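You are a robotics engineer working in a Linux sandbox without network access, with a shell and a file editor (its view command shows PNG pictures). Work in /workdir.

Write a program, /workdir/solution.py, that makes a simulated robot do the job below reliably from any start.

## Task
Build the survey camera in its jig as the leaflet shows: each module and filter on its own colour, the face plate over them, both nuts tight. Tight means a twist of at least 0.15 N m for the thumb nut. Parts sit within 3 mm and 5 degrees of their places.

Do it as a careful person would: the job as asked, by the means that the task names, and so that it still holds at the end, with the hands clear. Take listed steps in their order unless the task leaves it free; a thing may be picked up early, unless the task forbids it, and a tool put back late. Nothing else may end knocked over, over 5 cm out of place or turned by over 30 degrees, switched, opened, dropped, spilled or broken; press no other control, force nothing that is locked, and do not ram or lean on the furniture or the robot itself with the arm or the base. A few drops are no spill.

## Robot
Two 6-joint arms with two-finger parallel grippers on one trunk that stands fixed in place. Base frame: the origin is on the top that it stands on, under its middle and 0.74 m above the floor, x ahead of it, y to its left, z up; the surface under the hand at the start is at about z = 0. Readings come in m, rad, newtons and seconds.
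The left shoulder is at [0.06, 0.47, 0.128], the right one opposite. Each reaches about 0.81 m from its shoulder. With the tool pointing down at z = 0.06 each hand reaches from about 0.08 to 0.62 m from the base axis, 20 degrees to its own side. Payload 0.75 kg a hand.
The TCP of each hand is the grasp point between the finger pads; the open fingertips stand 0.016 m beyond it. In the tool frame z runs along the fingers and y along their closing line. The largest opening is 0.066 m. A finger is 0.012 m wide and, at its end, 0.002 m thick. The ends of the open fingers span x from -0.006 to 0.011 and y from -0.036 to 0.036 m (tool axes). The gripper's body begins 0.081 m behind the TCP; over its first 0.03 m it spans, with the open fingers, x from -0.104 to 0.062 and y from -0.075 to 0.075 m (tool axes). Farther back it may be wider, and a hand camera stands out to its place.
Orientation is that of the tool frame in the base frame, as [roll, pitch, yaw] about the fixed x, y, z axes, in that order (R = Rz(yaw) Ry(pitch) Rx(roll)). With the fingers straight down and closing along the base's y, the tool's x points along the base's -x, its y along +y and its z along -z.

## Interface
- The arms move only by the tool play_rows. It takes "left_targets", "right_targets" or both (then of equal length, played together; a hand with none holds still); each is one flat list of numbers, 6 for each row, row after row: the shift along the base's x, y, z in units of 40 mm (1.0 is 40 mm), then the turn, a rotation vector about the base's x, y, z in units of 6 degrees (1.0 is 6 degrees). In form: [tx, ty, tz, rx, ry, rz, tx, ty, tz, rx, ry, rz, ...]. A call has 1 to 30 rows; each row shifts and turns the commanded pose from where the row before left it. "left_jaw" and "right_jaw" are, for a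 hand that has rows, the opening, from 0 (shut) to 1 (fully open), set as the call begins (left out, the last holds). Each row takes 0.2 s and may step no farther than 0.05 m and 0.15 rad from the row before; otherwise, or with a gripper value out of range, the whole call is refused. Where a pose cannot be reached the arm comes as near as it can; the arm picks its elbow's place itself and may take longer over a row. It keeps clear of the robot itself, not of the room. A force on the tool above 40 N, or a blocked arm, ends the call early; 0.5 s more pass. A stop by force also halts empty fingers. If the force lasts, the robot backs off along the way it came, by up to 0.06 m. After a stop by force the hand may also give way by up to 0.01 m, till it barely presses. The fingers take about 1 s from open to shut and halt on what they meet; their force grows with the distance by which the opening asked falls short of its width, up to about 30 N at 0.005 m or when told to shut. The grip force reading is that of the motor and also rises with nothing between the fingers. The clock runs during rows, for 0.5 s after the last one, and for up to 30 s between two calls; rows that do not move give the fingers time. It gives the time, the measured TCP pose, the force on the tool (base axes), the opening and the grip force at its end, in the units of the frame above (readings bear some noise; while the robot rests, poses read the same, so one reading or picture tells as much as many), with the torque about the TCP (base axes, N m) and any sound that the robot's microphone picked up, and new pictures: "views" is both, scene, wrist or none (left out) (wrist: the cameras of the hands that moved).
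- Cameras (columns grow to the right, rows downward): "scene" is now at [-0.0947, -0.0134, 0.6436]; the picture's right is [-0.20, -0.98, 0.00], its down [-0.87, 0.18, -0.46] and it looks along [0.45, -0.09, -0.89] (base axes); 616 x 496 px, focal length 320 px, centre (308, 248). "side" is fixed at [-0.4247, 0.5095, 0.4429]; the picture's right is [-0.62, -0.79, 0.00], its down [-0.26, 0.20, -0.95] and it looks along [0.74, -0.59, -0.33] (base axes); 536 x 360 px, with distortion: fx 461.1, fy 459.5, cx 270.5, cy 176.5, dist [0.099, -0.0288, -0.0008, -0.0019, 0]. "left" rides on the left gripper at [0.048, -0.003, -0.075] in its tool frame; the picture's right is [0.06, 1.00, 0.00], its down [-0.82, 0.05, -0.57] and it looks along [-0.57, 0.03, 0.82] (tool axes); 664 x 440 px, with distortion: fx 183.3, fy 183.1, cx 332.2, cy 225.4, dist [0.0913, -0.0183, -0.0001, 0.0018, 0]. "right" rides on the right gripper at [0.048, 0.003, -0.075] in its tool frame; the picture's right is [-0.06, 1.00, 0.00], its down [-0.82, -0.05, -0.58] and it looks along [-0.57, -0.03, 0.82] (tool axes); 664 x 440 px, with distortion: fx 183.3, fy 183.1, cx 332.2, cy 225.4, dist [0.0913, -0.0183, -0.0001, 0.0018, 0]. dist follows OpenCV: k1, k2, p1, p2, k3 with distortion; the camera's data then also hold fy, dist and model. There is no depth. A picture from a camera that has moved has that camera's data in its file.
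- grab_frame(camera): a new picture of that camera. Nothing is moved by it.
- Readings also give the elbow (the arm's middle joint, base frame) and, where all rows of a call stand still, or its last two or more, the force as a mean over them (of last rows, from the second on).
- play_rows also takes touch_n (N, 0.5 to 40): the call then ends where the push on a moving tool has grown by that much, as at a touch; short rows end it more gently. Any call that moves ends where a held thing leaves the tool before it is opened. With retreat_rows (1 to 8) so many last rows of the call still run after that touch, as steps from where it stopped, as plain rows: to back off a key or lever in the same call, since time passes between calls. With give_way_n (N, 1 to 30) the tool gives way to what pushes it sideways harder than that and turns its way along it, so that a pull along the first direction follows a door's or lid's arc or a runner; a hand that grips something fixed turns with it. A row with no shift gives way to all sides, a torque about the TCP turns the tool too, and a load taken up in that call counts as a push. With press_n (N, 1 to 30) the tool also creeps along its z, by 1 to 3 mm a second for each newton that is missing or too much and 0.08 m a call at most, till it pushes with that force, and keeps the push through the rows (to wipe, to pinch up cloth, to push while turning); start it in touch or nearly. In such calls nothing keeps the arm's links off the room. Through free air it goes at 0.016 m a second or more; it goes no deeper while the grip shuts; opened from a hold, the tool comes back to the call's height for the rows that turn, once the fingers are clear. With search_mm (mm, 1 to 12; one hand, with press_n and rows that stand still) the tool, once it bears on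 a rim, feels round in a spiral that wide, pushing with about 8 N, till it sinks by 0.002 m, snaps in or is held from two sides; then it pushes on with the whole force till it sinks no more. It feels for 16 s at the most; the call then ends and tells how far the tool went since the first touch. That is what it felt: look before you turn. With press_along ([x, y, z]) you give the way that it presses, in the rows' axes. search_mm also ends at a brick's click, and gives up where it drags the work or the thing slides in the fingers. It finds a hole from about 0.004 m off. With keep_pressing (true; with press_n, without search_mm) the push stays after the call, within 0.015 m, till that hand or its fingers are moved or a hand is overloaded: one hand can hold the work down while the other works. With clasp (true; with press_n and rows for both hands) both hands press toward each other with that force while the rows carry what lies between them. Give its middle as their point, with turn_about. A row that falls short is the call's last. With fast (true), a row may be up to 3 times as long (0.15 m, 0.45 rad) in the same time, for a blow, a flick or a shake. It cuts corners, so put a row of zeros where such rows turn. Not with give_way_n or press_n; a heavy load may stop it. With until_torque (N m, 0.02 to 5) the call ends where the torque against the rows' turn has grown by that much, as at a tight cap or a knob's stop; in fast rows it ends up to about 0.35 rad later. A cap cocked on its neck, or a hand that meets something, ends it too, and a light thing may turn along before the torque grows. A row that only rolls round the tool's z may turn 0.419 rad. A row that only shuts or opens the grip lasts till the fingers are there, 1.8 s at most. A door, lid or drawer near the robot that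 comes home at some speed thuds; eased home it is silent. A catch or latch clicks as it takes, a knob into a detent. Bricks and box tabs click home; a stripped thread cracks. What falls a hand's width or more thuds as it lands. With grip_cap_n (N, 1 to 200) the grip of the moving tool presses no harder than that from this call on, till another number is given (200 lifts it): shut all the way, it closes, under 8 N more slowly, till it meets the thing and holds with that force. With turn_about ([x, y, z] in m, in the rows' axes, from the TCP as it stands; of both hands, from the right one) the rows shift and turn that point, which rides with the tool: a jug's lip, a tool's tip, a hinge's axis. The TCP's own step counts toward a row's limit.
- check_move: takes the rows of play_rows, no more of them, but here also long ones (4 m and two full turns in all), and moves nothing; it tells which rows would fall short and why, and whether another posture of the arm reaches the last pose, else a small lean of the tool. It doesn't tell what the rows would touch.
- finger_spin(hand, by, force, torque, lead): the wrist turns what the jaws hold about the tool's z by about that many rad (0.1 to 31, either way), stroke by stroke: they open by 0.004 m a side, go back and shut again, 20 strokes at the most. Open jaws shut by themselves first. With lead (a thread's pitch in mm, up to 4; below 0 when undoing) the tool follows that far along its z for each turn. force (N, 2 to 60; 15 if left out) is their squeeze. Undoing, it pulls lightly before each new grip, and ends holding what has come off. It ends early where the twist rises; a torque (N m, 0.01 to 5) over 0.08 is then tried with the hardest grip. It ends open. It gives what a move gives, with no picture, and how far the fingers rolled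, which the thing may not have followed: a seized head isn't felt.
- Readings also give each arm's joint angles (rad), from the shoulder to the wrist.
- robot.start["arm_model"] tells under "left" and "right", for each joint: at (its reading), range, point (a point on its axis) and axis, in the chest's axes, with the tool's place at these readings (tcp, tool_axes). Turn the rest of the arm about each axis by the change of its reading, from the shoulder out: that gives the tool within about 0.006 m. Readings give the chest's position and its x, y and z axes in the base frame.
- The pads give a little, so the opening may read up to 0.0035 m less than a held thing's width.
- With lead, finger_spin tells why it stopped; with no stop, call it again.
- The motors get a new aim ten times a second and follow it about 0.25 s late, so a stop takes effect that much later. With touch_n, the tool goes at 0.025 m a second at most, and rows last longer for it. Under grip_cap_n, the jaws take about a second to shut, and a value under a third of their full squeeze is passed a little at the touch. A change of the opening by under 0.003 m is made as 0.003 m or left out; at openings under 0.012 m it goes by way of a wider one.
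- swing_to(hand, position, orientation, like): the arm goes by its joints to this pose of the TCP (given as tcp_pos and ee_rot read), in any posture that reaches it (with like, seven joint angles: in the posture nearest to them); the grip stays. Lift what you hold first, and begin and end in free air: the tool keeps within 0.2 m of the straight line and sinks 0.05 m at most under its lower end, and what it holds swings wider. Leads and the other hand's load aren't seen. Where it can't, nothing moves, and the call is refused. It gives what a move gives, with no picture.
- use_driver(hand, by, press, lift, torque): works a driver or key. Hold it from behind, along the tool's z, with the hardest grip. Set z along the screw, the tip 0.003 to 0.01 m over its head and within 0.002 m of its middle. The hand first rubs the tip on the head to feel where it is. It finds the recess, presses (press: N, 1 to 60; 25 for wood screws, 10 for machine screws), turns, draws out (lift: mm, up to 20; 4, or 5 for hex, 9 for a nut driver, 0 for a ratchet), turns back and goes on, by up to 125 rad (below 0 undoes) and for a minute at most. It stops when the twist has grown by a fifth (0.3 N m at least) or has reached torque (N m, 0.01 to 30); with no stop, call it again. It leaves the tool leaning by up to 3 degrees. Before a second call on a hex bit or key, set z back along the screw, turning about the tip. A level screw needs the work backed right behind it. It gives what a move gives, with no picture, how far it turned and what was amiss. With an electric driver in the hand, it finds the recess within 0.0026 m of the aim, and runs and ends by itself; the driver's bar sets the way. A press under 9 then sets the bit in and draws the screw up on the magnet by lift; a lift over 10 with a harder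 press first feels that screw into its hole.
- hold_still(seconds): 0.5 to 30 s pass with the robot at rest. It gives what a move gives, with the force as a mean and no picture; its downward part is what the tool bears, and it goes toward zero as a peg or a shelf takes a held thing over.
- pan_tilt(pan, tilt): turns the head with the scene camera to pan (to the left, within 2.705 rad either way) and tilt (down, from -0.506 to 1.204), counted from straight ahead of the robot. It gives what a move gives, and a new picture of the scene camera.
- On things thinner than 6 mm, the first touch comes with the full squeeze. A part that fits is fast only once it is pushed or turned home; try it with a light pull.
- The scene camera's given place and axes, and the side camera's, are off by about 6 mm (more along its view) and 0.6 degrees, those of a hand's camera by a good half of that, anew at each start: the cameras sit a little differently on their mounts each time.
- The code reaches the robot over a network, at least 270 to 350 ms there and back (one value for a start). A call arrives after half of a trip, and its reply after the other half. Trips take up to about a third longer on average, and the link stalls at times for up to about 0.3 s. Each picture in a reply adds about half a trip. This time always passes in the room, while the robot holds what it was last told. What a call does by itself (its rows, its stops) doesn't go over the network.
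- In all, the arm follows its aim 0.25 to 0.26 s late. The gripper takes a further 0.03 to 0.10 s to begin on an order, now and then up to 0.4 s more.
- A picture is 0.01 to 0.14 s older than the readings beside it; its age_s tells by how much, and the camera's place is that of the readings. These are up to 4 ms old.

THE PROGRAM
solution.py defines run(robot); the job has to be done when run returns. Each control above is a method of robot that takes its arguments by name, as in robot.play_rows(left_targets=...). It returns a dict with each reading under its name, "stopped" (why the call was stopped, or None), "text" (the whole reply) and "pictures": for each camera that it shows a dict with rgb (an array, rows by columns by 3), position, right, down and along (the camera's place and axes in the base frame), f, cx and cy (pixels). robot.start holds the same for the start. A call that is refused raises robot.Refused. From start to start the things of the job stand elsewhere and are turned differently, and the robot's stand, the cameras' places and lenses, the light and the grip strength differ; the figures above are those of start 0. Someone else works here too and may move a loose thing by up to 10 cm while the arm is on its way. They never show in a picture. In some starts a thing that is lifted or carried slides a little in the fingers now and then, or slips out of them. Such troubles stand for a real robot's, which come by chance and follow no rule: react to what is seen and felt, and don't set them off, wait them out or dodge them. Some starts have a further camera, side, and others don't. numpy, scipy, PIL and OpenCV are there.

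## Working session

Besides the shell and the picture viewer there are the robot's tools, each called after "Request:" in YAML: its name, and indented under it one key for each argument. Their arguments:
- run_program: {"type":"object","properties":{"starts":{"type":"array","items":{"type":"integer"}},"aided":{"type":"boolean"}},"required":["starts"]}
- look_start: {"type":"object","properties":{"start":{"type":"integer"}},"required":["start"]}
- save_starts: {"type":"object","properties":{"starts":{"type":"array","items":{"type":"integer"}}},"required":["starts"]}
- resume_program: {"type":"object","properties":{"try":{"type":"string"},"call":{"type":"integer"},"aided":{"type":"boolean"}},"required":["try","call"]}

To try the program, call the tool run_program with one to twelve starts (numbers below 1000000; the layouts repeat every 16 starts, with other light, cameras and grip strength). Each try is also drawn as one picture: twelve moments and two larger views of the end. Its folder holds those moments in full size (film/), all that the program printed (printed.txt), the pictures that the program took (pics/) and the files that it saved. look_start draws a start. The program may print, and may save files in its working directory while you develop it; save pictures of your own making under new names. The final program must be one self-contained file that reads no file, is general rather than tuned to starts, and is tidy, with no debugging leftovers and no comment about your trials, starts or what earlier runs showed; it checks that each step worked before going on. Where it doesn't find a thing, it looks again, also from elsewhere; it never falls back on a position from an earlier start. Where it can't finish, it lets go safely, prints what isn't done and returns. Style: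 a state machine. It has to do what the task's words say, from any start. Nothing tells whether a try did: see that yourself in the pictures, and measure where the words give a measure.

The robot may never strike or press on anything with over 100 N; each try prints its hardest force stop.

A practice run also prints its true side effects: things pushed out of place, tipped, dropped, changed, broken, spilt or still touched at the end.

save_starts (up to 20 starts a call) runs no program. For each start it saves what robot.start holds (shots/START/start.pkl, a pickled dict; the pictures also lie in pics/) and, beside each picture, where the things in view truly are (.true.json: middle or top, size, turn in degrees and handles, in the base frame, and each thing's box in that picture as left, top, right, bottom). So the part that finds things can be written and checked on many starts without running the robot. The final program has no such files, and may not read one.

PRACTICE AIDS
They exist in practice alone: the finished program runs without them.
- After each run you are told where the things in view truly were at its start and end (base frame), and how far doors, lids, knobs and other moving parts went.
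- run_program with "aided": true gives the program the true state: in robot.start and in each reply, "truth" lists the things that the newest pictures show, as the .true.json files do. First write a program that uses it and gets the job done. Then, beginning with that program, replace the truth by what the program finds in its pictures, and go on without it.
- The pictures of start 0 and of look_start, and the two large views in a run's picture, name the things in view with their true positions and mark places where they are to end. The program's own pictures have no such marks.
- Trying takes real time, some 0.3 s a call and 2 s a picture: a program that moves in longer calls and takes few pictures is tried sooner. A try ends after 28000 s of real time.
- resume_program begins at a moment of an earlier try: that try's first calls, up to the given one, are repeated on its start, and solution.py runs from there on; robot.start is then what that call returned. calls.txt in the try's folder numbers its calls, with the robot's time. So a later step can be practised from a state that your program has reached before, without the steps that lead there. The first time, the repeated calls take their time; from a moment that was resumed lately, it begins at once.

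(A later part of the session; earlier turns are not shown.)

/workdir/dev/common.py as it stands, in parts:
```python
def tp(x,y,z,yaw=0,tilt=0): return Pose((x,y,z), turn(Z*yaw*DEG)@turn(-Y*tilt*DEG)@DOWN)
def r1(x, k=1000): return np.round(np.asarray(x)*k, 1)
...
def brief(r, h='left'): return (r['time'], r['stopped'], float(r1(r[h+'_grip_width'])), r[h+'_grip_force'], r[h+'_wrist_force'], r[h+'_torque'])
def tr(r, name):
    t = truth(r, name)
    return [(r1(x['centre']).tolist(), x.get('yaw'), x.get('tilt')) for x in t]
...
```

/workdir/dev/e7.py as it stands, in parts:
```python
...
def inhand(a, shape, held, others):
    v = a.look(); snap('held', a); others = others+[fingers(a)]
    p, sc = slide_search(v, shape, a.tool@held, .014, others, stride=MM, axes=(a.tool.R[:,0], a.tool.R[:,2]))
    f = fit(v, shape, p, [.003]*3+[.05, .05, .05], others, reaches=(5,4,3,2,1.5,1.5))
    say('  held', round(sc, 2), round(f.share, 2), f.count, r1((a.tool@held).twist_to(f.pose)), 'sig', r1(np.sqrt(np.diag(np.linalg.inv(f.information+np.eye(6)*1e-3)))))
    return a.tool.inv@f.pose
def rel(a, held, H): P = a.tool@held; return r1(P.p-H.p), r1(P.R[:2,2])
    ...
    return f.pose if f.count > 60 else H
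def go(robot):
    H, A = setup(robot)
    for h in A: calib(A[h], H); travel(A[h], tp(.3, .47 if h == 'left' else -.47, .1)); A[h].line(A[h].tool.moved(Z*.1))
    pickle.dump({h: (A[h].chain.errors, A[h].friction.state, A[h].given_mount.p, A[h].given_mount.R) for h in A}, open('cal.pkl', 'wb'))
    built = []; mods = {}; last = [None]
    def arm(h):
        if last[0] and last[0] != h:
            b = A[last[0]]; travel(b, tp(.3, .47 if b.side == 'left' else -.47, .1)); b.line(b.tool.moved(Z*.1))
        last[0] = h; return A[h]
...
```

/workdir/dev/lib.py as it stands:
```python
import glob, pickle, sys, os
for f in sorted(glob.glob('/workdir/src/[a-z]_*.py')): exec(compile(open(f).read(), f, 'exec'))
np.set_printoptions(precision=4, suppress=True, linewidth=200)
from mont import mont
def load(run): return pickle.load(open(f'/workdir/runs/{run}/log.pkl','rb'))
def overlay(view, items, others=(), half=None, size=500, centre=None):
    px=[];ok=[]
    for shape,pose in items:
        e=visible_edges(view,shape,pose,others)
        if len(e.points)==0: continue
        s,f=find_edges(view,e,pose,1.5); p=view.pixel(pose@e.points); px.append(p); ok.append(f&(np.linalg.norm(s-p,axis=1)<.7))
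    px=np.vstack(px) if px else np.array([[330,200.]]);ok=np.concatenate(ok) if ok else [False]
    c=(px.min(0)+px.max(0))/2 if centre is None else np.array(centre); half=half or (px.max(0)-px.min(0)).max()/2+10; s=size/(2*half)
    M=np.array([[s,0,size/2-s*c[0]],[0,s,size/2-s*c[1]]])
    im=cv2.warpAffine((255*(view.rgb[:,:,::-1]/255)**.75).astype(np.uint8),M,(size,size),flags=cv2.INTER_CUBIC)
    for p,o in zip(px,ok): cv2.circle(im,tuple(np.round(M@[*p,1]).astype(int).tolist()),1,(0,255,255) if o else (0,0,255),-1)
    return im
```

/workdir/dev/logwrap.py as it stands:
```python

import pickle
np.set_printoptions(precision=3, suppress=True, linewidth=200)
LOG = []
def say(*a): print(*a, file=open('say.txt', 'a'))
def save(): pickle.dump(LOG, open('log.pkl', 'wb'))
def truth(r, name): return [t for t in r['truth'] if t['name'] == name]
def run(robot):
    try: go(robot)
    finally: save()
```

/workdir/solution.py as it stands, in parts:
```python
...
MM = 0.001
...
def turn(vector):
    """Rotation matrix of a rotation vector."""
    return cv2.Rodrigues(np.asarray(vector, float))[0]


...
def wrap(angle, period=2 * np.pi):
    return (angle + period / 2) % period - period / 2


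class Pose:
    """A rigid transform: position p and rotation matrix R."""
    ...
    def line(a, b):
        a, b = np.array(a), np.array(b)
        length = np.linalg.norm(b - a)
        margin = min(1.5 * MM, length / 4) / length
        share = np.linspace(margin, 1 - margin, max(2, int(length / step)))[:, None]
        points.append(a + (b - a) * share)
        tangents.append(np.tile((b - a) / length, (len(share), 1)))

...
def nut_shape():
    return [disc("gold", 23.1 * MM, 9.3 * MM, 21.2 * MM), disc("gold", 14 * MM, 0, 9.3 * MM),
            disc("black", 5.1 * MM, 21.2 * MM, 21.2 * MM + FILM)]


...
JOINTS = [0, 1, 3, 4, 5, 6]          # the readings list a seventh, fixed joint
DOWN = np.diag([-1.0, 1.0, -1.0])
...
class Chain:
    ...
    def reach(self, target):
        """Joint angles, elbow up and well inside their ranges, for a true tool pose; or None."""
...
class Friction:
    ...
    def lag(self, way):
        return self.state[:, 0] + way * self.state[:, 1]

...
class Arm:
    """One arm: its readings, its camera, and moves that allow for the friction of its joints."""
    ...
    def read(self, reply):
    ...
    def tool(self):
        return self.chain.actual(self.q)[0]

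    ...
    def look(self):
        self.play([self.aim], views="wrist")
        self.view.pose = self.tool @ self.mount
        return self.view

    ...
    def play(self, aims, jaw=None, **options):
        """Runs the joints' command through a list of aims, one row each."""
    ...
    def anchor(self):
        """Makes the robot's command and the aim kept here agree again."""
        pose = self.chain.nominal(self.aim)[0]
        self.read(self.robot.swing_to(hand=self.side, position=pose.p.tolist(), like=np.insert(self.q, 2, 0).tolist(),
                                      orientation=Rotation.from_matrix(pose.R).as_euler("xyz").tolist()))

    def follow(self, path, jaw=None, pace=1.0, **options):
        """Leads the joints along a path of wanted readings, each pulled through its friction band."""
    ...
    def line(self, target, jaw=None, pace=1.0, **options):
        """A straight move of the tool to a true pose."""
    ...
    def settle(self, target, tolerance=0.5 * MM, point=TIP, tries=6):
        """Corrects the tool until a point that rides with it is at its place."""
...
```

View /workdir/view/a.png

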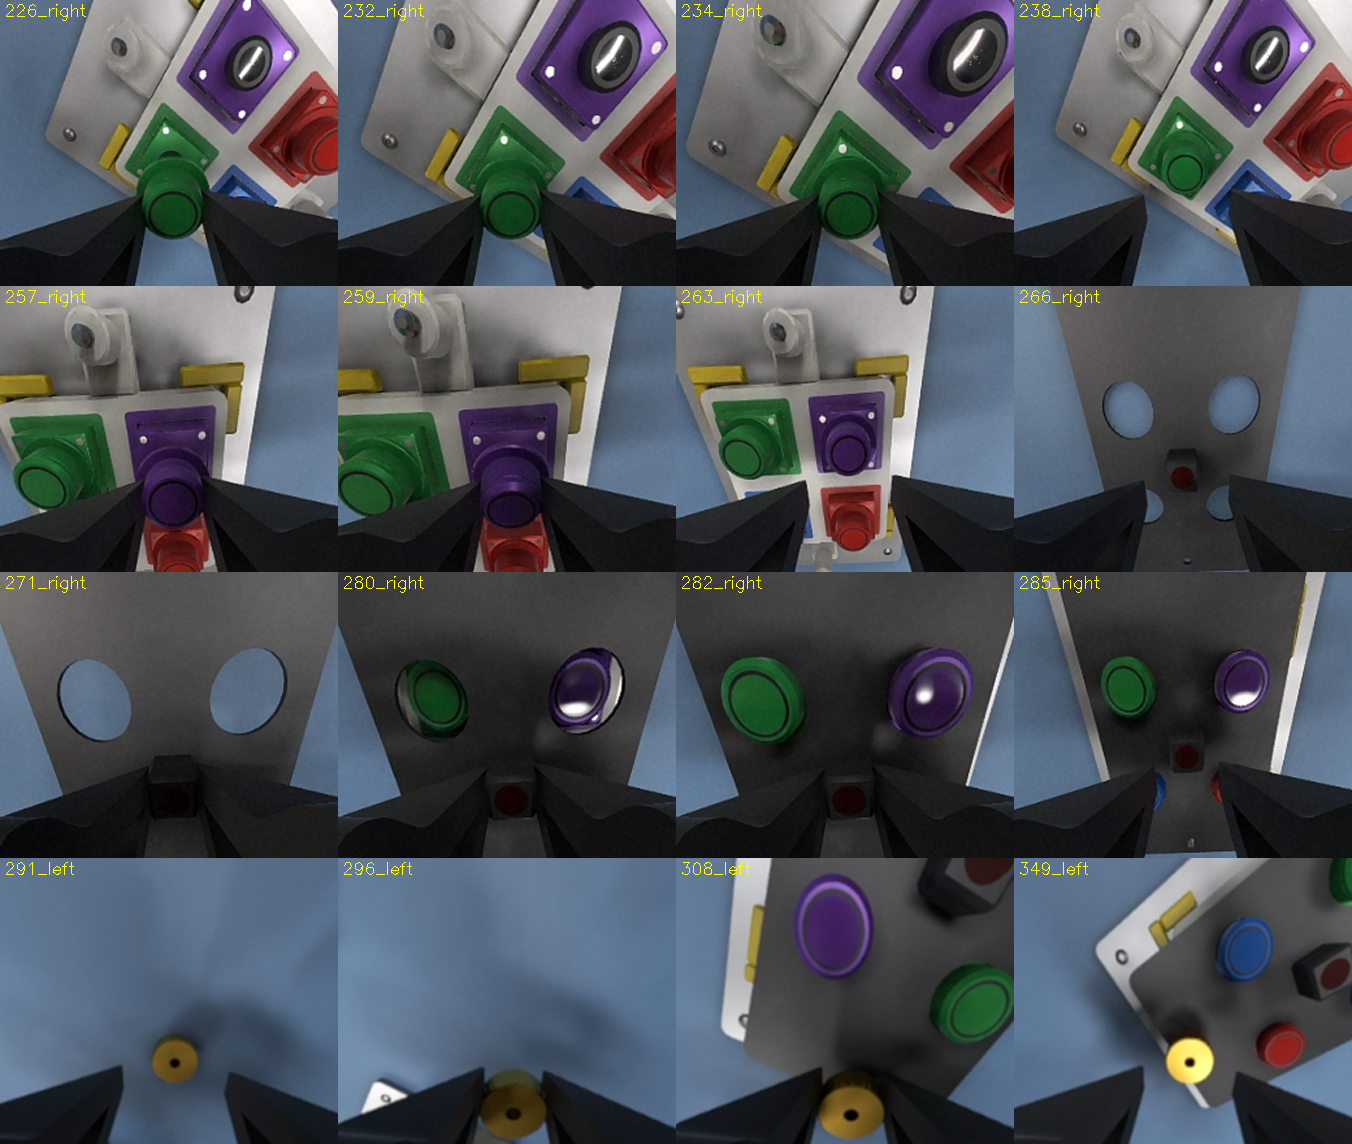

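```bash
cd /workdir && python3 - <<'E'
import pickle,re
c=pickle.load(open('runs/012_start20/cal.pkl','rb'))
s=open('dev/e7.py').read(); s=s[:s.index('def go(robot)')]
open('dev/e7lib.py','w').write(s+'CAL='+repr({h:[x.tolist() for x in v] for h,v in c.items()})+'''
def revive(robot, h):
    a = Arm(robot, h); a.chain.errors = np.array(CAL[h][0]); a.friction.state = np.array(CAL[h][1]); a.given_mount = Pose(CAL[h][2], CAL[h][3])
    a.aim = a.q+a.friction.lag(0); a.anchor(); return a
def nut(r): return [t for t in tr(r, 'thumb nut') if t[0][0] > 200], tr(r, 'camera housing')
''')
E
cat > dev/e8.py <<'E'
def roll(a, by, rate=.3, **o):
    n = int(np.ceil(abs(by)/rate)); return a.play([a.aim+np.eye(6)[5]*by*(k+1)/n for k in range(n)], **o)
def go(robot):
    a = revive(robot, 'left'); shape = nut_shape(); S = np.array([.288, -.048, .055])
    say(a.q, a.chain.limits)
    held = inhand(a, shape, Pose((.0005, 0, .019), DOWN.T), []); say(held.p, nut(a.reply))
    held = Pose(held.p, DOWN.T)
    def over(z, dx=0, dy=0): R = turn(Z*wrap(a.tool.yaw-np.pi))@DOWN; return Pose(S+(dx, dy, z)-R@held.p, R)
    roll(a, 2.8-a.aim[5]); say('rolled', a.q, brief(a.reply))
    for dx, dy in ((0, 0), (.0015, 0), (0, .0025)):
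        a.line(over(.008, dx, dy)); a.line(over(.005, dx, dy)); a.settle(over(.005, dx, dy), .4*MM, held.p, 5); a.look(); say('hover', dx, dy, rel(a, held, Pose(S)), nut(a.reply))
        fs = (a.friction.state.copy(), a.friction.spread.copy())
        a.line(over(-.008, dx, dy), pace=.15); a.friction.state, a.friction.spread = fs; a.look(); say('down', rel(a, held, Pose(S)), nut(a.reply), brief(a.reply))
        for k in range(4):
            roll(a, -1.4, views='wrist'); say('  turn', rel(a, held, Pose(S)), nut(a.reply), brief(a.reply), r1(a.aim-a.q))
        fs = (a.friction.state.copy(), a.friction.spread.copy())
        a.line(over(.004, dx, dy), pace=.15); a.friction.state, a.friction.spread = fs; a.look(); say('pull', rel(a, held, Pose(S)), nut(a.reply), brief(a.reply))
        a.line(over(-.001, dx, dy), pace=.15); a.friction.state, a.friction.spread = fs
        for k in range(2):
            roll(a, 2.8, views='wrist'); say('  undo', rel(a, held, Pose(S)), nut(a.reply), brief(a.reply), r1(a.aim-a.q))
        a.line(over(.008, dx, dy), pace=.15); a.friction.state, a.friction.spread = fs; a.look(); say('up', rel(a, held, Pose(S)), nut(a.reply), brief(a.reply))
E
cat src/[a-e]_*.py dev/logwrap.py dev/common.py dev/e7lib.py dev/e8.py > solution.py
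```

```text
(no output)
```

Request:
resume_program:
  try: "012_start20"
  call: 254
  aided: true

```text
start 20: the program ran to its end; ended at 658 s after 62 calls; force stops 0; side effects: none; picture: runs/013_start20/film.png
truly, at the start (base frame, m): blue camera module middle [0.136, 0.086, 0.02], turned -6.0 degrees; blue lens filter middle [0.402, -0.002, 0.009], turned 34.0 degrees; green camera module middle [0.237, 0.265, 0.02], turned -104.0 degrees; green lens filter middle [0.458, -0.156, 0.009], turned 167.0 degrees; red camera module middle [0.321, 0.255, 0.02], turned 106.0 degrees; red lens filter middle [0.441, 0.071, 0.009], turned -166.0 degrees; purple camera module middle [0.233, 0.421, 0.02], turned -101.0 degrees; purple lens filter middle [0.311, -0.143, 0.009], turned 89.0 degrees; face plate middle [0.253, -0.362, 0.013], turned 11.0 degrees; thumb nut middle [0.284, 0.202, 0.011], turned 61.0 degrees; thumb nut middle [0.158, 0.188, 0.011], turned 167.0 degrees; camera housing middle [0.288, 0.02, 0.032], turned -90.0 degrees; leaflet middle [0.626, -0.002, 0.133], turned -84.0 degrees; torch middle [0.663, 0.54, 0.022], turned -94.0 degrees
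truly, at the end (base frame, m): blue camera module middle [0.317, 0.042, 0.043], turned 87.0 degrees; blue lens filter middle [0.316, 0.043, 0.06], turned 43.0 degrees; green camera module middle [0.315, -0.007, 0.044], turned 177.0 degrees; green lens filter middle [0.313, -0.007, 0.061], turned 162.0 degrees; red camera module middle [0.267, 0.045, 0.038], turned 87.0 degrees; red lens filter middle [0.266, 0.045, 0.055], turned -167.0 degrees; purple camera module middle [0.265, -0.005, 0.039], turned 177.0 degrees; purple lens filter middle [0.263, -0.004, 0.056], turned 125.0 degrees; face plate middle [0.289, 0.02, 0.064], turned 87.0 degrees; thumb nut middle [0.153, 0.049, 0.012], turned 102.0 degrees; thumb nut middle [0.158, 0.188, 0.011], turned 167.0 degrees; camera housing middle [0.291, 0.019, 0.037], turned -93.0 degrees; leaflet middle [0.626, -0.002, 0.133], turned -84.0 degrees; tablet computer middle [0.663, -0.5, 0.004], turned -86.0 degrees
```

```bash
cd /workdir; cat runs/013_start20/say.txt | sed 's/array//g' | cut -c1-300
```

```text
[ 1.176  0.857  0.69  -0.041  1.574 -0.066] [[-3.054  3.054]
 [-1.815  1.222]
 [ 0.035  3.107]
 [-3.054  3.054]
 [-1.833  2.199]
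 [-3.054  3.054]]
  held 0.94 1.0 42 [ 0.2 -0.3 -0.5 23.6  6.2 -0. ] sig [    0.1     0.1     0.1   225.5   762.5 31612.3]
[0.    0.    0.019] ([([290.0, -47.0, 79.0], 51.0, 0)], [([288.0, 20.0, 32.0], -90.0, 0)])
rolled [ 1.174  0.864  0.677 -0.04   1.584  2.794] (535.8, None, 22.8, 33.0, [-6.8, 14.8, -2.6], [-0.23, -0.05, 0.0])
hover 0 0 (([ 0.5, -1.6,  9.3]), ([-2.7,  6.4])) ([([289.0, -49.0, 75.0], -144.0, 6)], [([288.0, 21.0, 32.0], -90.0, 0)])
down (([ 0.2, -1.4, -0.5]), ([-5.2, 15.4])) ([([289.0, -48.0, 65.0], -141.0, 8)], [([288.0, 20.0, 32.0], -89.0, 0)]) (553.9, None, 22.4, 32.2, [-4.9, 8.9, 0.6], [-0.21, -0.15, 0.01])
  turn (([-1.9, -1.8, -0.7]), ([-0.4, 11.9])) ([([288.0, -50.0, 65.0], 139.0, 8)], [([288.0, 20.0, 32.0], -89.0, 0)]) (555.9, None, 22.4, 33.4, [-4.3, 9.6, 3.7], [-0.17, -0.12, 0.02]) [-3.6 -5.6 -4.7 -4.  -1.7 -7.9]
  turn (([-0.3, -0.2, -1.5]), ([-1.7,  4.4])) ([([288.0, -49.0, 65.0], 61.0, 0)], [([288.0, 20.0, 32.0], -90.0, 0)]) (557.9, None, 22.4, 33.2, [0.1, -2.6, 8.0], [0.31, 0.12, 0.0]) [ -1.8 -10.7   2.3   0.9 -10.7 -12.3]
  turn (([-0.2, -0.5, -2. ]), ([-0. ,  6.6])) ([([288.0, -48.0, 64.0], -15.0, 0)], [([288.0, 20.0, 32.0], -90.0, 0)]) (559.8, None, 22.4, 32.5, [-6.5, 14.1, 0.7], [-0.1, -0.03, 0.04]) [-1.5 -9.8 -1.2 -0.8 -6.  -9.8]
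  turn (([ 0.1, -0.6, -2.1]), ([-2.3,  4.8])) ([([288.0, -49.0, 64.0], -95.0, 0)], [([288.0, 20.0, 32.0], -90.0, 0)]) (561.9, None, 22.4, 33.3, [-8.9, 18.8, -0.2], [-0.27, -0.18, 0.05]) [ -1.9 -10.1  -0.7   1.5  -6.1  -9.5]
pull (([-0.1, -0.5, -2. ]), ([ 4.2, -9.6])) ([([288.0, -48.0, 64.0], -94.0, 0)], [([288.0, 20.0, 32.0], -90.0, 0)]) (565.4, None, 22.1, 32.3, [6.7, -18.8, 4.5], [0.15, 0.26, -0.01])
  undo (([-0. ,  0.9, -1.6]), ([ 0.8, -2.8])) ([([288.0, -47.0, 65.0], 66.0, 0)], [([288.0, 21.0, 32.0], -90.0, 0)]) (570.2, None, 22.1, 32.8, [0.2, 0.9, 0.3], [0.14, 0.21, -0.04]) [ -0.6 -16.9  -9.6   0.9  -0.1  10.7]
  undo (([ 0.2, -0.7,  0.6]), ([1. , 2.1])) ([([289.0, -49.0, 67.0], -133.0, 0)], [([288.0, 21.0, 32.0], -90.0, 0)]) (573.4, None, 22.1, 33.0, [-1.5, 7.1, -1.2], [-0.1, -0.04, -0.05]) [ -0.3 -17.   -2.1  -1.6  -1.6   2.4]
up (([0.2, 0.1, 7.9]), ([ 0.1, -2.4])) ([([289.0, -48.0, 74.0], -133.0, 0)], [([288.0, 21.0, 32.0], -90.0, 0)]) (576.8, None, 22.1, 33.3, [-3.3, 7.4, -2.3], [-0.16, 0.0, 0.02])
hover 0.0015 0 (([ 1.4, -0.4,  5.8]), ([ 1.2, -0.4])) ([([290.0, -48.0, 72.0], -132.0, 2)], [([288.0, 21.0, 32.0], -90.0, 0)])
down (([ 3.4, -1.8,  0.7]), ([-4.7, 10. ])) ([([292.0, -49.0, 67.0], -132.0, 2)], [([288.0, 21.0, 32.0], -90.0, 0)]) (587.4, None, 22.1, 33.1, [-2.3, 6.2, 0.3], [0.03, 0.08, -0.03])
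  turn (([ 2.7, -2.6, -0.4]), ([-6. , 12.7])) ([([291.0, -50.0, 66.0], 148.0, 1)], [([288.0, 21.0, 32.0], -90.0, 0)]) (589.4, None, 22.1, 33.4, [-0.7, 0.8, 2.9], [-0.15, 0.08, 0.03]) [ -1.5 -22.8  11.8  -0.7  -7.  -12.2]
  turn (([ 2. , -2.5, -0.6]), ([-3.7, 15.4])) ([([291.0, -51.0, 66.0], 68.0, 0)], [([288.0, 21.0, 32.0], -90.0, 0)]) (591.4, None, 22.1, 32.7, [6.7, -17.5, 10.2], [0.36, 0.2, 0.07]) [ -1.8 -20.    5.7  -3.   -2.8 -13.9]
  turn (([ 1. , -2.7, -0.4]), ([-2.5, 19.6])) ([([289.0, -50.0, 66.0], -12.0, 1)], [([288.0, 21.0, 32.0], -90.0, 0)]) (593.5, None, 22.1, 32.9, [6.0, -16.7, 9.5], [0.21, 0.17, 0.07]) [ -3.  -12.6  -7.7  -5.1   7.3  -7.7]
  turn (([ 1.6, -1.7, -0.3]), ([-3.2, 11.5])) ([([290.0, -49.0, 66.0], -93.0, 2)], [([288.0, 21.0, 32.0], -90.0, 0)]) (595.8, None, 22.1, 32.7, [1.5, -5.8, 5.0], [0.25, 0.12, 0.03]) [ -2.5 -16.1  -0.5  -1.8  -2.7   0.7]
pull (([ 0.6,  0.6, -0.2]), ([ 5.5, -9.1])) ([([289.0, -47.0, 66.0], -93.0, 1)], [([288.0, 20.0, 32.0], -90.0, 0)]) (599.0, None, 22.1, 32.2, [3.6, -12.3, 1.2], [0.26, 0.09, 0.04])
  undo (([18.5,  6.9,  1.5]), ([-15.9,  -5.3])) ([([287.0, -48.0, 65.0], -121.0, 0)], [([287.0, 20.0, 32.0], -90.0, 0)]) (603.3, 'stopped in row 7 (left hand): the held thing left the tool; the commanded pose is now the measured one', 0.0, 25.5, [0.0, 1.1, 0.9], [-0.11, -0.1, 0.0]) [ -2.2 -25.6  -7.
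  undo (([21.4,  8.2, -2.1]), ([-30.5,  -8. ])) ([([287.0, -49.0, 64.0], 145.0, 0)], [([287.0, 20.0, 32.0], -90.0, 0)]) (606.3, None, 0.0, 26.2, [10.9, -16.2, 7.2], [0.25, 0.21, 0.0]) [ -1.2 -20.7 -29.2  11.   20.3   4.7]
up (([16.4,  6.6,  2. ]), ([-24. , -10.7])) ([([284.0, -50.0, 68.0], 143.0, 5)], [([286.0, 19.0, 37.0], -90.0, 5)]) (610.7, None, 0.0, 26.2, [14.5, -14.0, 4.4], [0.19, 0.28, 0.01])
hover 0 0.0025 (([2.8, 3.5, 7.8]), ([-6.2,  4.9])) ([([270.0, -51.0, 76.0], 130.0, 17)], [([285.0, 17.0, 46.0], -95.0, 17)])
down (([4. , 1.7, 6.4]), ([-13.8,  20.2])) ([([271.0, -52.0, 75.0], 130.0, 15)], [([286.0, 16.0, 45.0], -95.0, 15)]) (628.7, None, 0.0, 25.3, [13.8, 0.6, 10.8], [0.23, 0.03, -0.08])
  turn (([2.2, 0.3, 7.2]), ([-4.4, 27.5])) ([([270.0, -52.0, 76.0], -148.0, 16)], [([286.0, 16.0, 46.0], -95.0, 16)]) (630.7, None, 0.0, 25.1, [7.7, 14.2, 6.0], [-0.19, 0.03, -0.08]) [32.3  1.4 -6.  30.9 11.6 -5.6]
  turn (([-2.4, -3.4, 12. ]), ([ 4. , 37.1])) ([([267.0, -51.0, 78.0], -99.0, 25)], [([284.0, 16.0, 48.0], -95.0, 19)]) (632.7, None, 0.0, 25.5, [7.0, 7.2, 11.7], [0.03, 0.21, 0.03]) [ 26.1   0.9  10.5  20.4   1.7 -12.1]
  turn (([-26. ,  -8.7,  -0.9]), ([33.2, 14.7])) ([], [([291.0, 19.0, 37.0], -93.0, 6)]) (634.8, None, 0.0, 25.9, [-1.9, 4.0, 1.1], [-0.01, 0.02, 0.02]) [ -8.9 -17.9   2.6   1.9  -1.4  -8.5]
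  turn (([-26.7,  -8.8,  -2.6]), ([26.1, 11. ])) ([], [([291.0, 19.0, 37.0], -93.0, 6)]) (636.2, None, 0.0, 25.7, [1.9, -4.6, 2.9], [0.14, 0.09, -0.01]) [ -12.9  -18.5   -1.7    9.4    2.8 -930.1]
pull (([-27.1,  -8. ,  10.3]), ([33.3,  7.9])) ([], [([291.0, 19.0, 37.0], -93.0, 6)]) (642.2, None, 0.0, 25.7, [2.1, -5.7, 4.3], [0.32, 0.04, 0.04])
  undo (([-26.9,  -6.8,  -3.3]), ([33.7,  5.6])) ([], [([291.0, 19.0, 37.0], -93.0, 6)]) (650.3, None, 0.0, 26.0, [-1.9, 3.8, -0.2], [0.18, 0.15, -0.02]) [  -8.6  -21.9  -21.     2.    16.4 -906.6]
  undo (([-26.1,  -8.4,   4.6]), ([29.1, 10.3])) ([], [([291.0, 19.0, 37.0], -93.0, 6)]) (652.5, None, 0.0, 26.0, [-7.8, 19.7, -2.9], [-0.32, -0.19, -0.02]) [ -9.9 -21.5   4.5   5.3  -2.7 333.3]
up (([-13.4,  -3. ,  10. ]), ([15. ,  3.3])) ([], [([291.0, 19.0, 37.0], -93.0, 6)]) (657.9, None, 0.0, 25.6, [-2.8, 7.5, -0.3], [0.14, 0.01, -0.03])
```

```bash
cd /workdir && f=$(ls runs/013_start20/pics/*left.png | xargs -n1 basename | sed 's/.png//' | sed -n '2,21p'); python3 dev/mont.py runs/013_start20/pics $f -c 5 -r 262,130,402,260 -s 1.9 -o view/a.png
```

```text
(no output)
```

View /workdir/view/a.png

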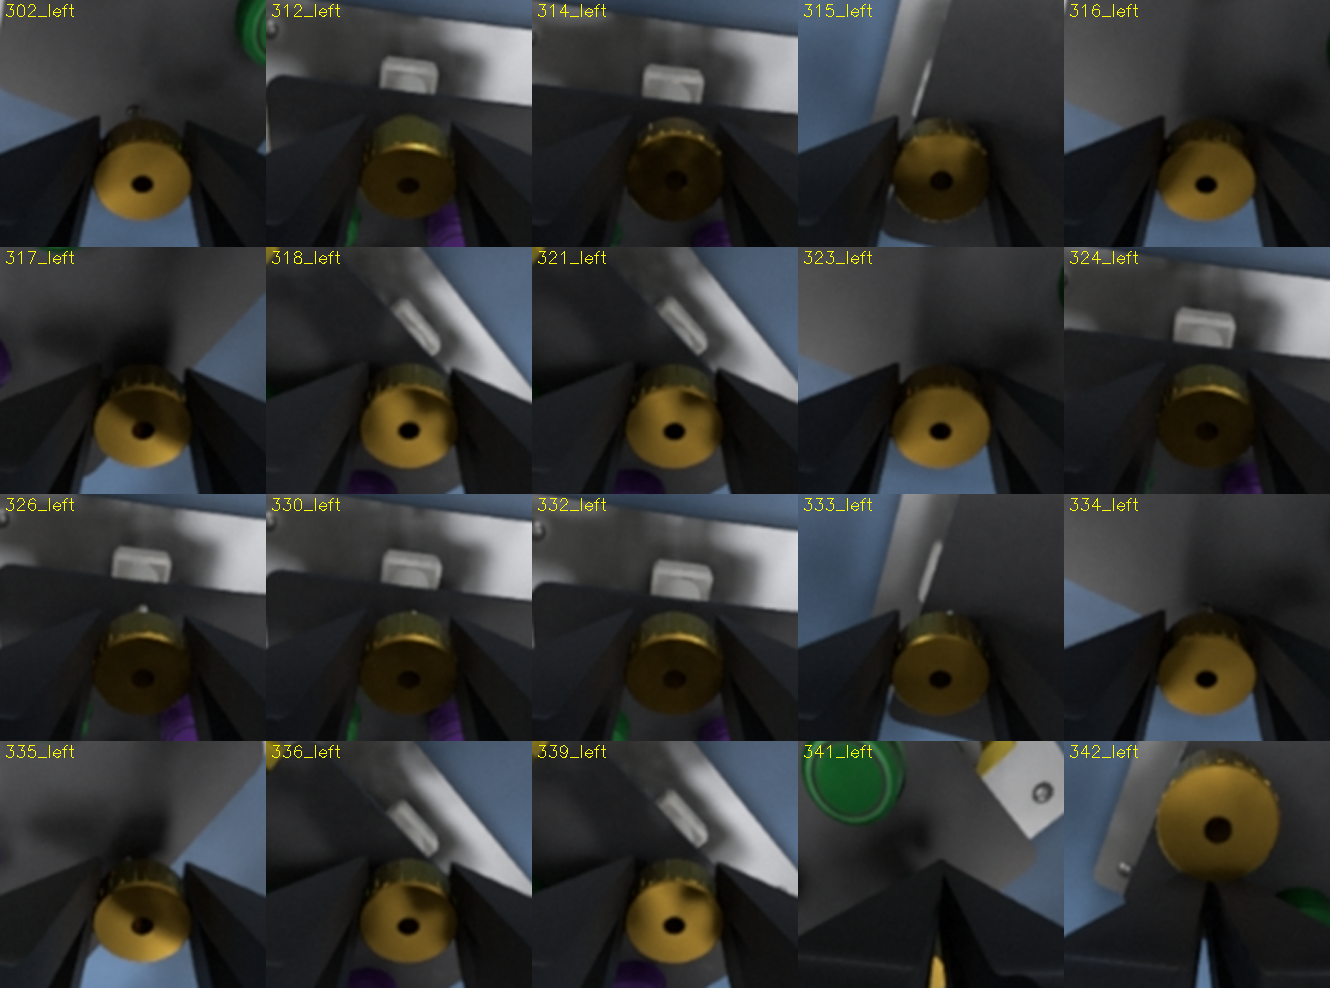

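```bash
cd /workdir && cat > dev/e9.py <<'E'
def go(robot):
    a = Arm(robot, 'left'); a.anchor(); rng = np.random.default_rng(1)
    def play(aims):
        a.play(aims); LOG.append((np.array(aims), a.reply['time'], a.q.copy(), np.array(a.reply['left_joint angles'])[JOINTS], a.reply['left_wrist_force'], a.reply['left_torque']))
    for p in ((.28, .42, .13), (.28, .1, .13), (.28, -.04, .11)):
        a.follow([a.chain.reach(tp(*p, -60))]); LOG.append(None); c = a.aim.copy(); play([c])
        for k in range(14):
            goal = c+rng.uniform(-1, 1, 6)*np.array([8, 35, 16, 8, 10, 10])*1e-3
            n = (1, 1, 4, 8)[k % 4]; play([a.aim+(goal-a.aim)*(i+1)/n for i in range(n)])
            for i in range((2, 4, 1, 3)[k % 4]): play([goal]*(1 if i < 2 else 8))
E
cat src/[a-e]_*.py dev/logwrap.py dev/common.py dev/e9.py > solution.py
```

```text
(no output)
```

Request:
run_program:
  starts: [20,5]

```text
start 20: the program ran to its end; ended at 232 s after 157 calls; force stops 0; side effects: none; picture: runs/014_start20/film.png
truly, at the start (base frame, m): blue camera module middle [0.136, 0.086, 0.02], turned -6.0 degrees; blue lens filter middle [0.402, -0.002, 0.009], turned 34.0 degrees; green camera module middle [0.237, 0.265, 0.02], turned -104.0 degrees; green lens filter middle [0.458, -0.156, 0.009], turned 167.0 degrees; red camera module middle [0.321, 0.255, 0.02], turned 106.0 degrees; red lens filter middle [0.441, 0.071, 0.009], turned -166.0 degrees; purple camera module middle [0.233, 0.421, 0.02], turned -101.0 degrees; purple lens filter middle [0.311, -0.143, 0.009], turned 89.0 degrees; face plate middle [0.253, -0.362, 0.013], turned 11.0 degrees; thumb nut middle [0.284, 0.202, 0.011], turned 61.0 degrees; thumb nut middle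 [0.158, 0.188, 0.011], turned 167.0 degrees; camera housing middle [0.288, 0.02, 0.032], turned -90.0 degrees; leaflet middle [0.626, -0.002, 0.133], turned -84.0 degrees; torch middle [0.663, 0.54, 0.022], turned -94.0 degrees
truly, at the end (base frame, m): blue camera module middle [0.136, 0.086, 0.02], turned -6.0 degrees; blue lens filter middle [0.402, -0.002, 0.009], turned 34.0 degrees; green camera module middle [0.237, 0.265, 0.02], turned -104.0 degrees; green lens filter middle [0.458, -0.156, 0.009], turned 167.0 degrees; red camera module middle [0.321, 0.255, 0.02], turned 106.0 degrees; red lens filter middle [0.441, 0.071, 0.009], turned -166.0 degrees; purple camera module middle [0.233, 0.421, 0.02], turned -101.0 degrees; purple lens filter middle [0.311, -0.143, 0.009], turned 89.0 degrees; face plate middle [0.253, -0.362, 0.013], turned 11.0 degrees; thumb nut middle [0.284, 0.202, 0.011], turned 61.0 degrees; thumb nut middle [0.158, 0.188, 0.011], turned 167.0 degrees; camera housing middle [0.288, 0.02, 0.032], turned -90.0 degrees; leaflet middle [0.626, -0.002, 0.133], turned -84.0 degrees

start 5: the program ran to its end; ended at 240 s after 157 calls; force stops 0; side effects: none; picture: runs/014_start5/film.png
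truly, at the start (base frame, m): blue camera module middle [0.363, 0.36, 0.02], turned 113.0 degrees; blue lens filter middle [0.413, 0.098, 0.009], turned 66.0 degrees; green camera module middle [0.16, 0.114, 0.02], turned 74.0 degrees; green lens filter middle [0.406, -0.001, 0.009], turned -77.0 degrees; red camera module middle [0.482, 0.187, 0.02], turned 77.0 degrees; red lens filter middle [0.483, -0.063, 0.009], turned 88.0 degrees; purple camera module middle [0.233, 0.367, 0.02], turned 84.0 degrees; purple lens filter middle [0.241, -0.143, 0.009], turned 166.0 degrees; face plate middle [0.198, -0.272, 0.013], turned 162.0 degrees; thumb nut middle [0.386, 0.204, 0.011], turned -79.0 degrees; thumb nut middle [0.274, 0.229, 0.011], turned 57.0 degrees; tablet computer middle [0.663, -0.5, 0.004], turned -86.0 degrees; torch middle [0.663, 0.54, 0.022], turned -94.0 degrees
truly, at the end (base frame, m): blue camera module middle [0.363, 0.36, 0.02], turned 113.0 degrees; blue lens filter middle [0.413, 0.098, 0.009], turned 66.0 degrees; green camera module middle [0.16, 0.114, 0.02], turned 74.0 degrees; green lens filter middle [0.406, -0.001, 0.009], turned -77.0 degrees; red camera module middle [0.482, 0.187, 0.02], turned 77.0 degrees; red lens filter middle [0.483, -0.063, 0.009], turned 88.0 degrees; purple camera module middle [0.233, 0.367, 0.02], turned 84.0 degrees; purple lens filter middle [0.241, -0.143, 0.009], turned 166.0 degrees; face plate middle [0.198, -0.272, 0.013], turned 162.0 degrees; thumb nut middle [0.386, 0.204, 0.011], turned -79.0 degrees; thumb nut middle [0.274, 0.229, 0.011], turned 57.0 degrees; camera housing middle [0.288, 0.02, 0.032], turned -90.0 degrees; tablet computer middle [0.663, -0.5, 0.004], turned -86.0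 degrees; leaflet middle [0.659, -0.03, 0.133], turned -89.0 degrees
```

```bash
cd /workdir; cat > dev/plot.py <<'E'
import cv2, numpy as np
def panel(series, w=1300, h=200, title='', ylim=None):
    im=np.full((h,w,3),255,np.uint8); xs=np.concatenate([s[0] for s in series]); ys=np.concatenate([s[1] for s in series])
    x0,x1=xs.min(),xs.max(); y0,y1=ylim or (ys.min(),ys.max())
    def P(x,y): return (int(10+(x-x0)/(x1-x0)*(w-20)), int(h-8-(y-y0)/(y1-y0+1e-12)*(h-16)))
    for x,y,c,dots in series:
        p=[P(a,b) for a,b in zip(x,y)]
        if dots:
            for q in p: cv2.circle(im,q,2,c,-1)
        else: cv2.polylines(im,[np.array(p)],False,c,1,cv2.LINE_AA)
    cv2.putText(im,f'{title} [{y0:.1f},{y1:.1f}]',(4,14),0,.45,(0,0,0)); cv2.line(im,(0,h-1),(w,h-1),(0,0,0)); return im
E
cat > dev/fr.py <<'E'
from lib import *
from plot import panel
def segs(run):
    L=load(run); S=[]
    for l in L:
        if l is None: S.append([])
        else: S[-1].append(l)
    out=[]
    for s in S:
        T=[s[0][1]]; A=[s[0][0][-1]]
        for l in s[1:]:
            n=len(l[0]); t0=l[1]-.5-.2*n
            T+=[t0]+[t0+.2*(i+1) for i in range(n)]; A+=[A[-1]]+list(l[0])
        T.append(s[-1][1]); A.append(A[-1])
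        out.append((np.array(T),np.array(A),np.array([l[1] for l in s]),np.array([l[2] for l in s]),np.array([l[3] for l in s])))
    return out
if __name__=='__main__':
    T,A,t,q,raw=segs('014_start20')[int(sys.argv[1])]
    cv2.imwrite('/workdir/view/a.png',np.vstack([panel([(T,(A[:,j]-A[0,j])*1000,(200,0,0),0),(t,(q[:,j]-A[0,j])*1000,(0,0,255),1)],title=str(j)) for j in range(6)]))
E
cd dev; python3 fr.py 1
```

```text
(no output)
```

View /workdir/view/a.png

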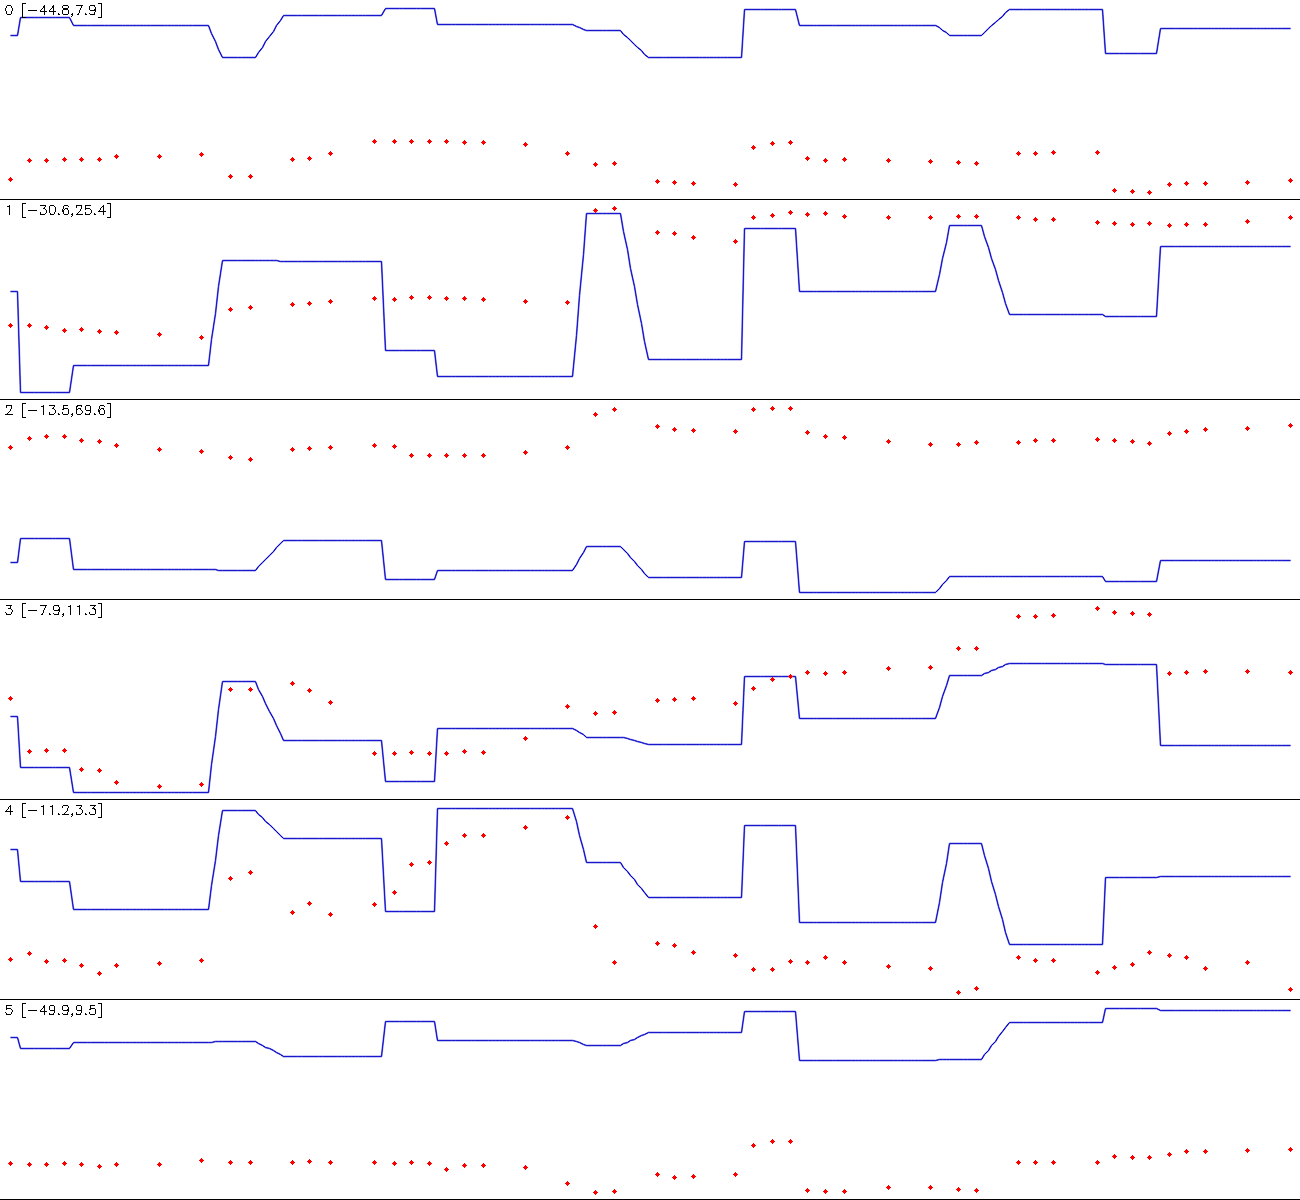

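```bash
cd /workdir/dev; python3 fr.py 0; cd ..; sed -i "s/a = Arm(robot, 'left'); a.anchor(); rng/H, A = setup(robot); a = A['left']; rng/" dev/e9.py; cat src/[a-e]_*.py dev/logwrap.py dev/common.py dev/e9.py > solution.py
```

```text
(no output)
```

View /workdir/view/a.png

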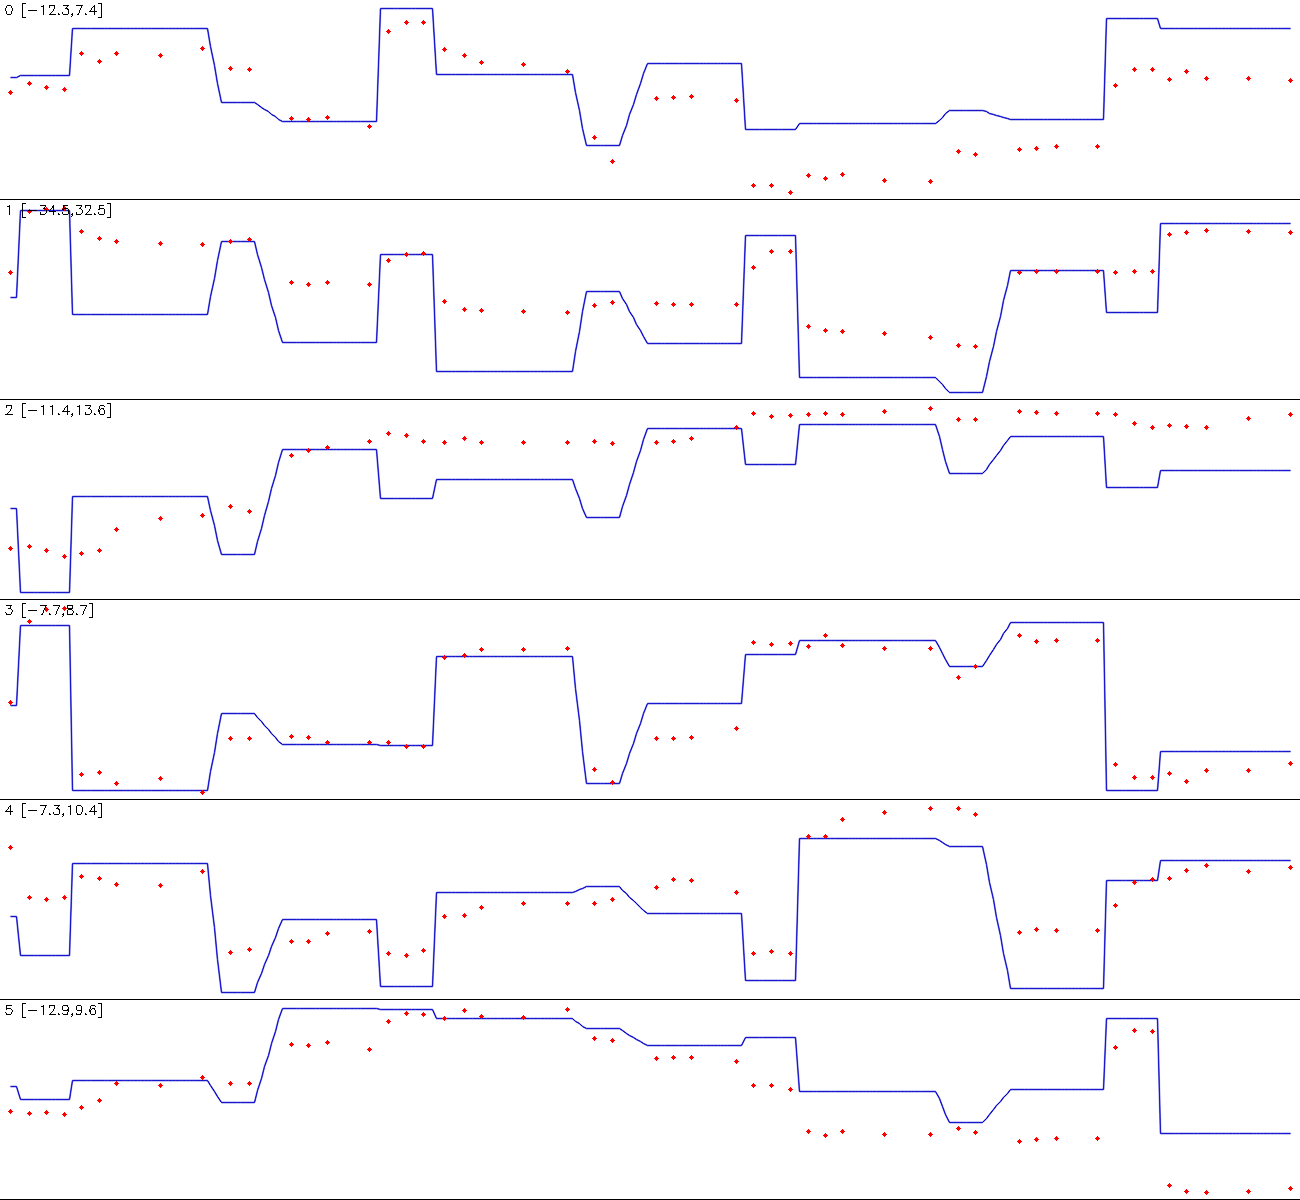

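Request:
run_program:
  starts: [20,5]
  aided: true

```text
start 20: the program ran to its end; ended at 243 s after 160 calls; force stops 0; side effects: none; picture: runs/015_start20/film.png
truly, at the start (base frame, m): blue camera module middle [0.136, 0.086, 0.02], turned -6.0 degrees; blue lens filter middle [0.402, -0.002, 0.009], turned 34.0 degrees; green camera module middle [0.237, 0.265, 0.02], turned -104.0 degrees; green lens filter middle [0.458, -0.156, 0.009], turned 167.0 degrees; red camera module middle [0.321, 0.255, 0.02], turned 106.0 degrees; red lens filter middle [0.441, 0.071, 0.009], turned -166.0 degrees; purple camera module middle [0.233, 0.421, 0.02], turned -101.0 degrees; purple lens filter middle [0.311, -0.143, 0.009], turned 89.0 degrees; face plate middle [0.253, -0.362, 0.013], turned 11.0 degrees; thumb nut middle [0.284, 0.202, 0.011], turned 61.0 degrees; thumb nut middle [0.158, 0.188, 0.011], turned 167.0 degrees; camera housing middle [0.288, 0.02, 0.032], turned -90.0 degrees; leaflet middle [0.626, -0.002, 0.133], turned -84.0 degrees; torch middle [0.663, 0.54, 0.022], turned -94.0 degrees
truly, at the end (base frame, m): blue camera module middle [0.136, 0.086, 0.02], turned -6.0 degrees; blue lens filter middle [0.402, -0.002, 0.009], turned 34.0 degrees; green camera module middle [0.237, 0.265, 0.02], turned -104.0 degrees; green lens filter middle [0.458, -0.156, 0.009], turned 167.0 degrees; red camera module middle [0.321, 0.255, 0.02], turned 106.0 degrees; red lens filter middle [0.441, 0.071, 0.009], turned -166.0 degrees; purple camera module middle [0.233, 0.421, 0.02], turned -101.0 degrees; purple lens filter middle [0.311, -0.143, 0.009], turned 89.0 degrees; face plate middle [0.253, -0.362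, 0.013], turned 11.0 degrees; thumb nut middle [0.284, 0.202, 0.011], turned 61.0 degrees; thumb nut middle [0.158, 0.188, 0.011], turned 167.0 degrees; camera housing middle [0.288, 0.02, 0.032], turned -90.0 degrees; leaflet middle [0.626, -0.002, 0.133], turned -84.0 degrees; tablet computer middle [0.663, -0.5, 0.004], turned -86.0 degrees

start 5: the program crashed; ended at 0 s after 0 calls; force stops 0; side effects: none; picture: runs/015_start5/film.png
truly, at the start (base frame, m): blue camera module middle [0.363, 0.36, 0.02], turned 113.0 degrees; blue lens filter middle [0.413, 0.098, 0.009], turned 66.0 degrees; green camera module middle [0.16, 0.114, 0.02], turned 74.0 degrees; green lens filter middle [0.406, -0.001, 0.009], turned -77.0 degrees; red camera module middle [0.482, 0.187, 0.02], turned 77.0 degrees; red lens filter middle [0.483, -0.063, 0.009], turned 88.0 degrees; purple camera module middle [0.233, 0.367, 0.02], turned 84.0 degrees; purple lens filter middle [0.241, -0.143, 0.009], turned 166.0 degrees; face plate middle [0.198, -0.272, 0.013], turned 162.0 degrees; thumb nut middle [0.386, 0.204, 0.011], turned -79.0 degrees; thumb nut middle [0.274, 0.229, 0.011], turned 57.0 degrees; tablet computer middle [0.663, -0.5, 0.004], turned -86.0 degrees; torch middle [0.663, 0.54, 0.022], turned -94.0 degrees
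truly, at the end (base frame, m): blue camera module middle [0.363, 0.36, 0.02], turned 113.0 degrees; blue lens filter middle [0.413, 0.098, 0.009], turned 66.0 degrees; green camera module middle [0.16, 0.114, 0.02], turned 74.0 degrees; green lens filter middle [0.406, -0.001, 0.009], turned -77.0 degrees; red camera module middle [0.482, 0.187, 0.02], turned 77.0 degrees; red lens filter middle [0.483, -0.063, 0.009], turned 88.0 degrees; purple camera module middle [0.233, 0.367, 0.02], turned 84.0 degrees; purple lens filter middle [0.241, -0.143, 0.009], turned 166.0 degrees; face plate middle [0.198, -0.272, 0.013], turned 162.0 degrees; thumb nut middle [0.386, 0.204, 0.011], turned -79.0 degrees; thumb nut middle [0.274, 0.229, 0.011], turned 57.0 degrees; tablet computer middle [0.663, -0.5, 0.004], turned -86.0 degrees; torch middle [0.663, 0.54, 0.022], turned -94.0 degrees
Traceback (most recent call last):
  File "solution.py", line 711, in run
    try: go(robot)
         ~~^^^^^^^
  File "solution.py", line 756, in go
    H, A = setup(robot); a = A['left']; rng = np.random.default_rng(1)
           ~~~~~^^^^^^^
  File "solution.py", line 716, in setup
    H = np.array(truth(robot.start, 'camera housing')[0]['centre']); H = Pose.flat(H[0], H[1])
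                 ~~~~~~~~~~~~~~~~~~~~~~~~~~~~~~~~~~~~^^^
IndexError: list index out of range
```

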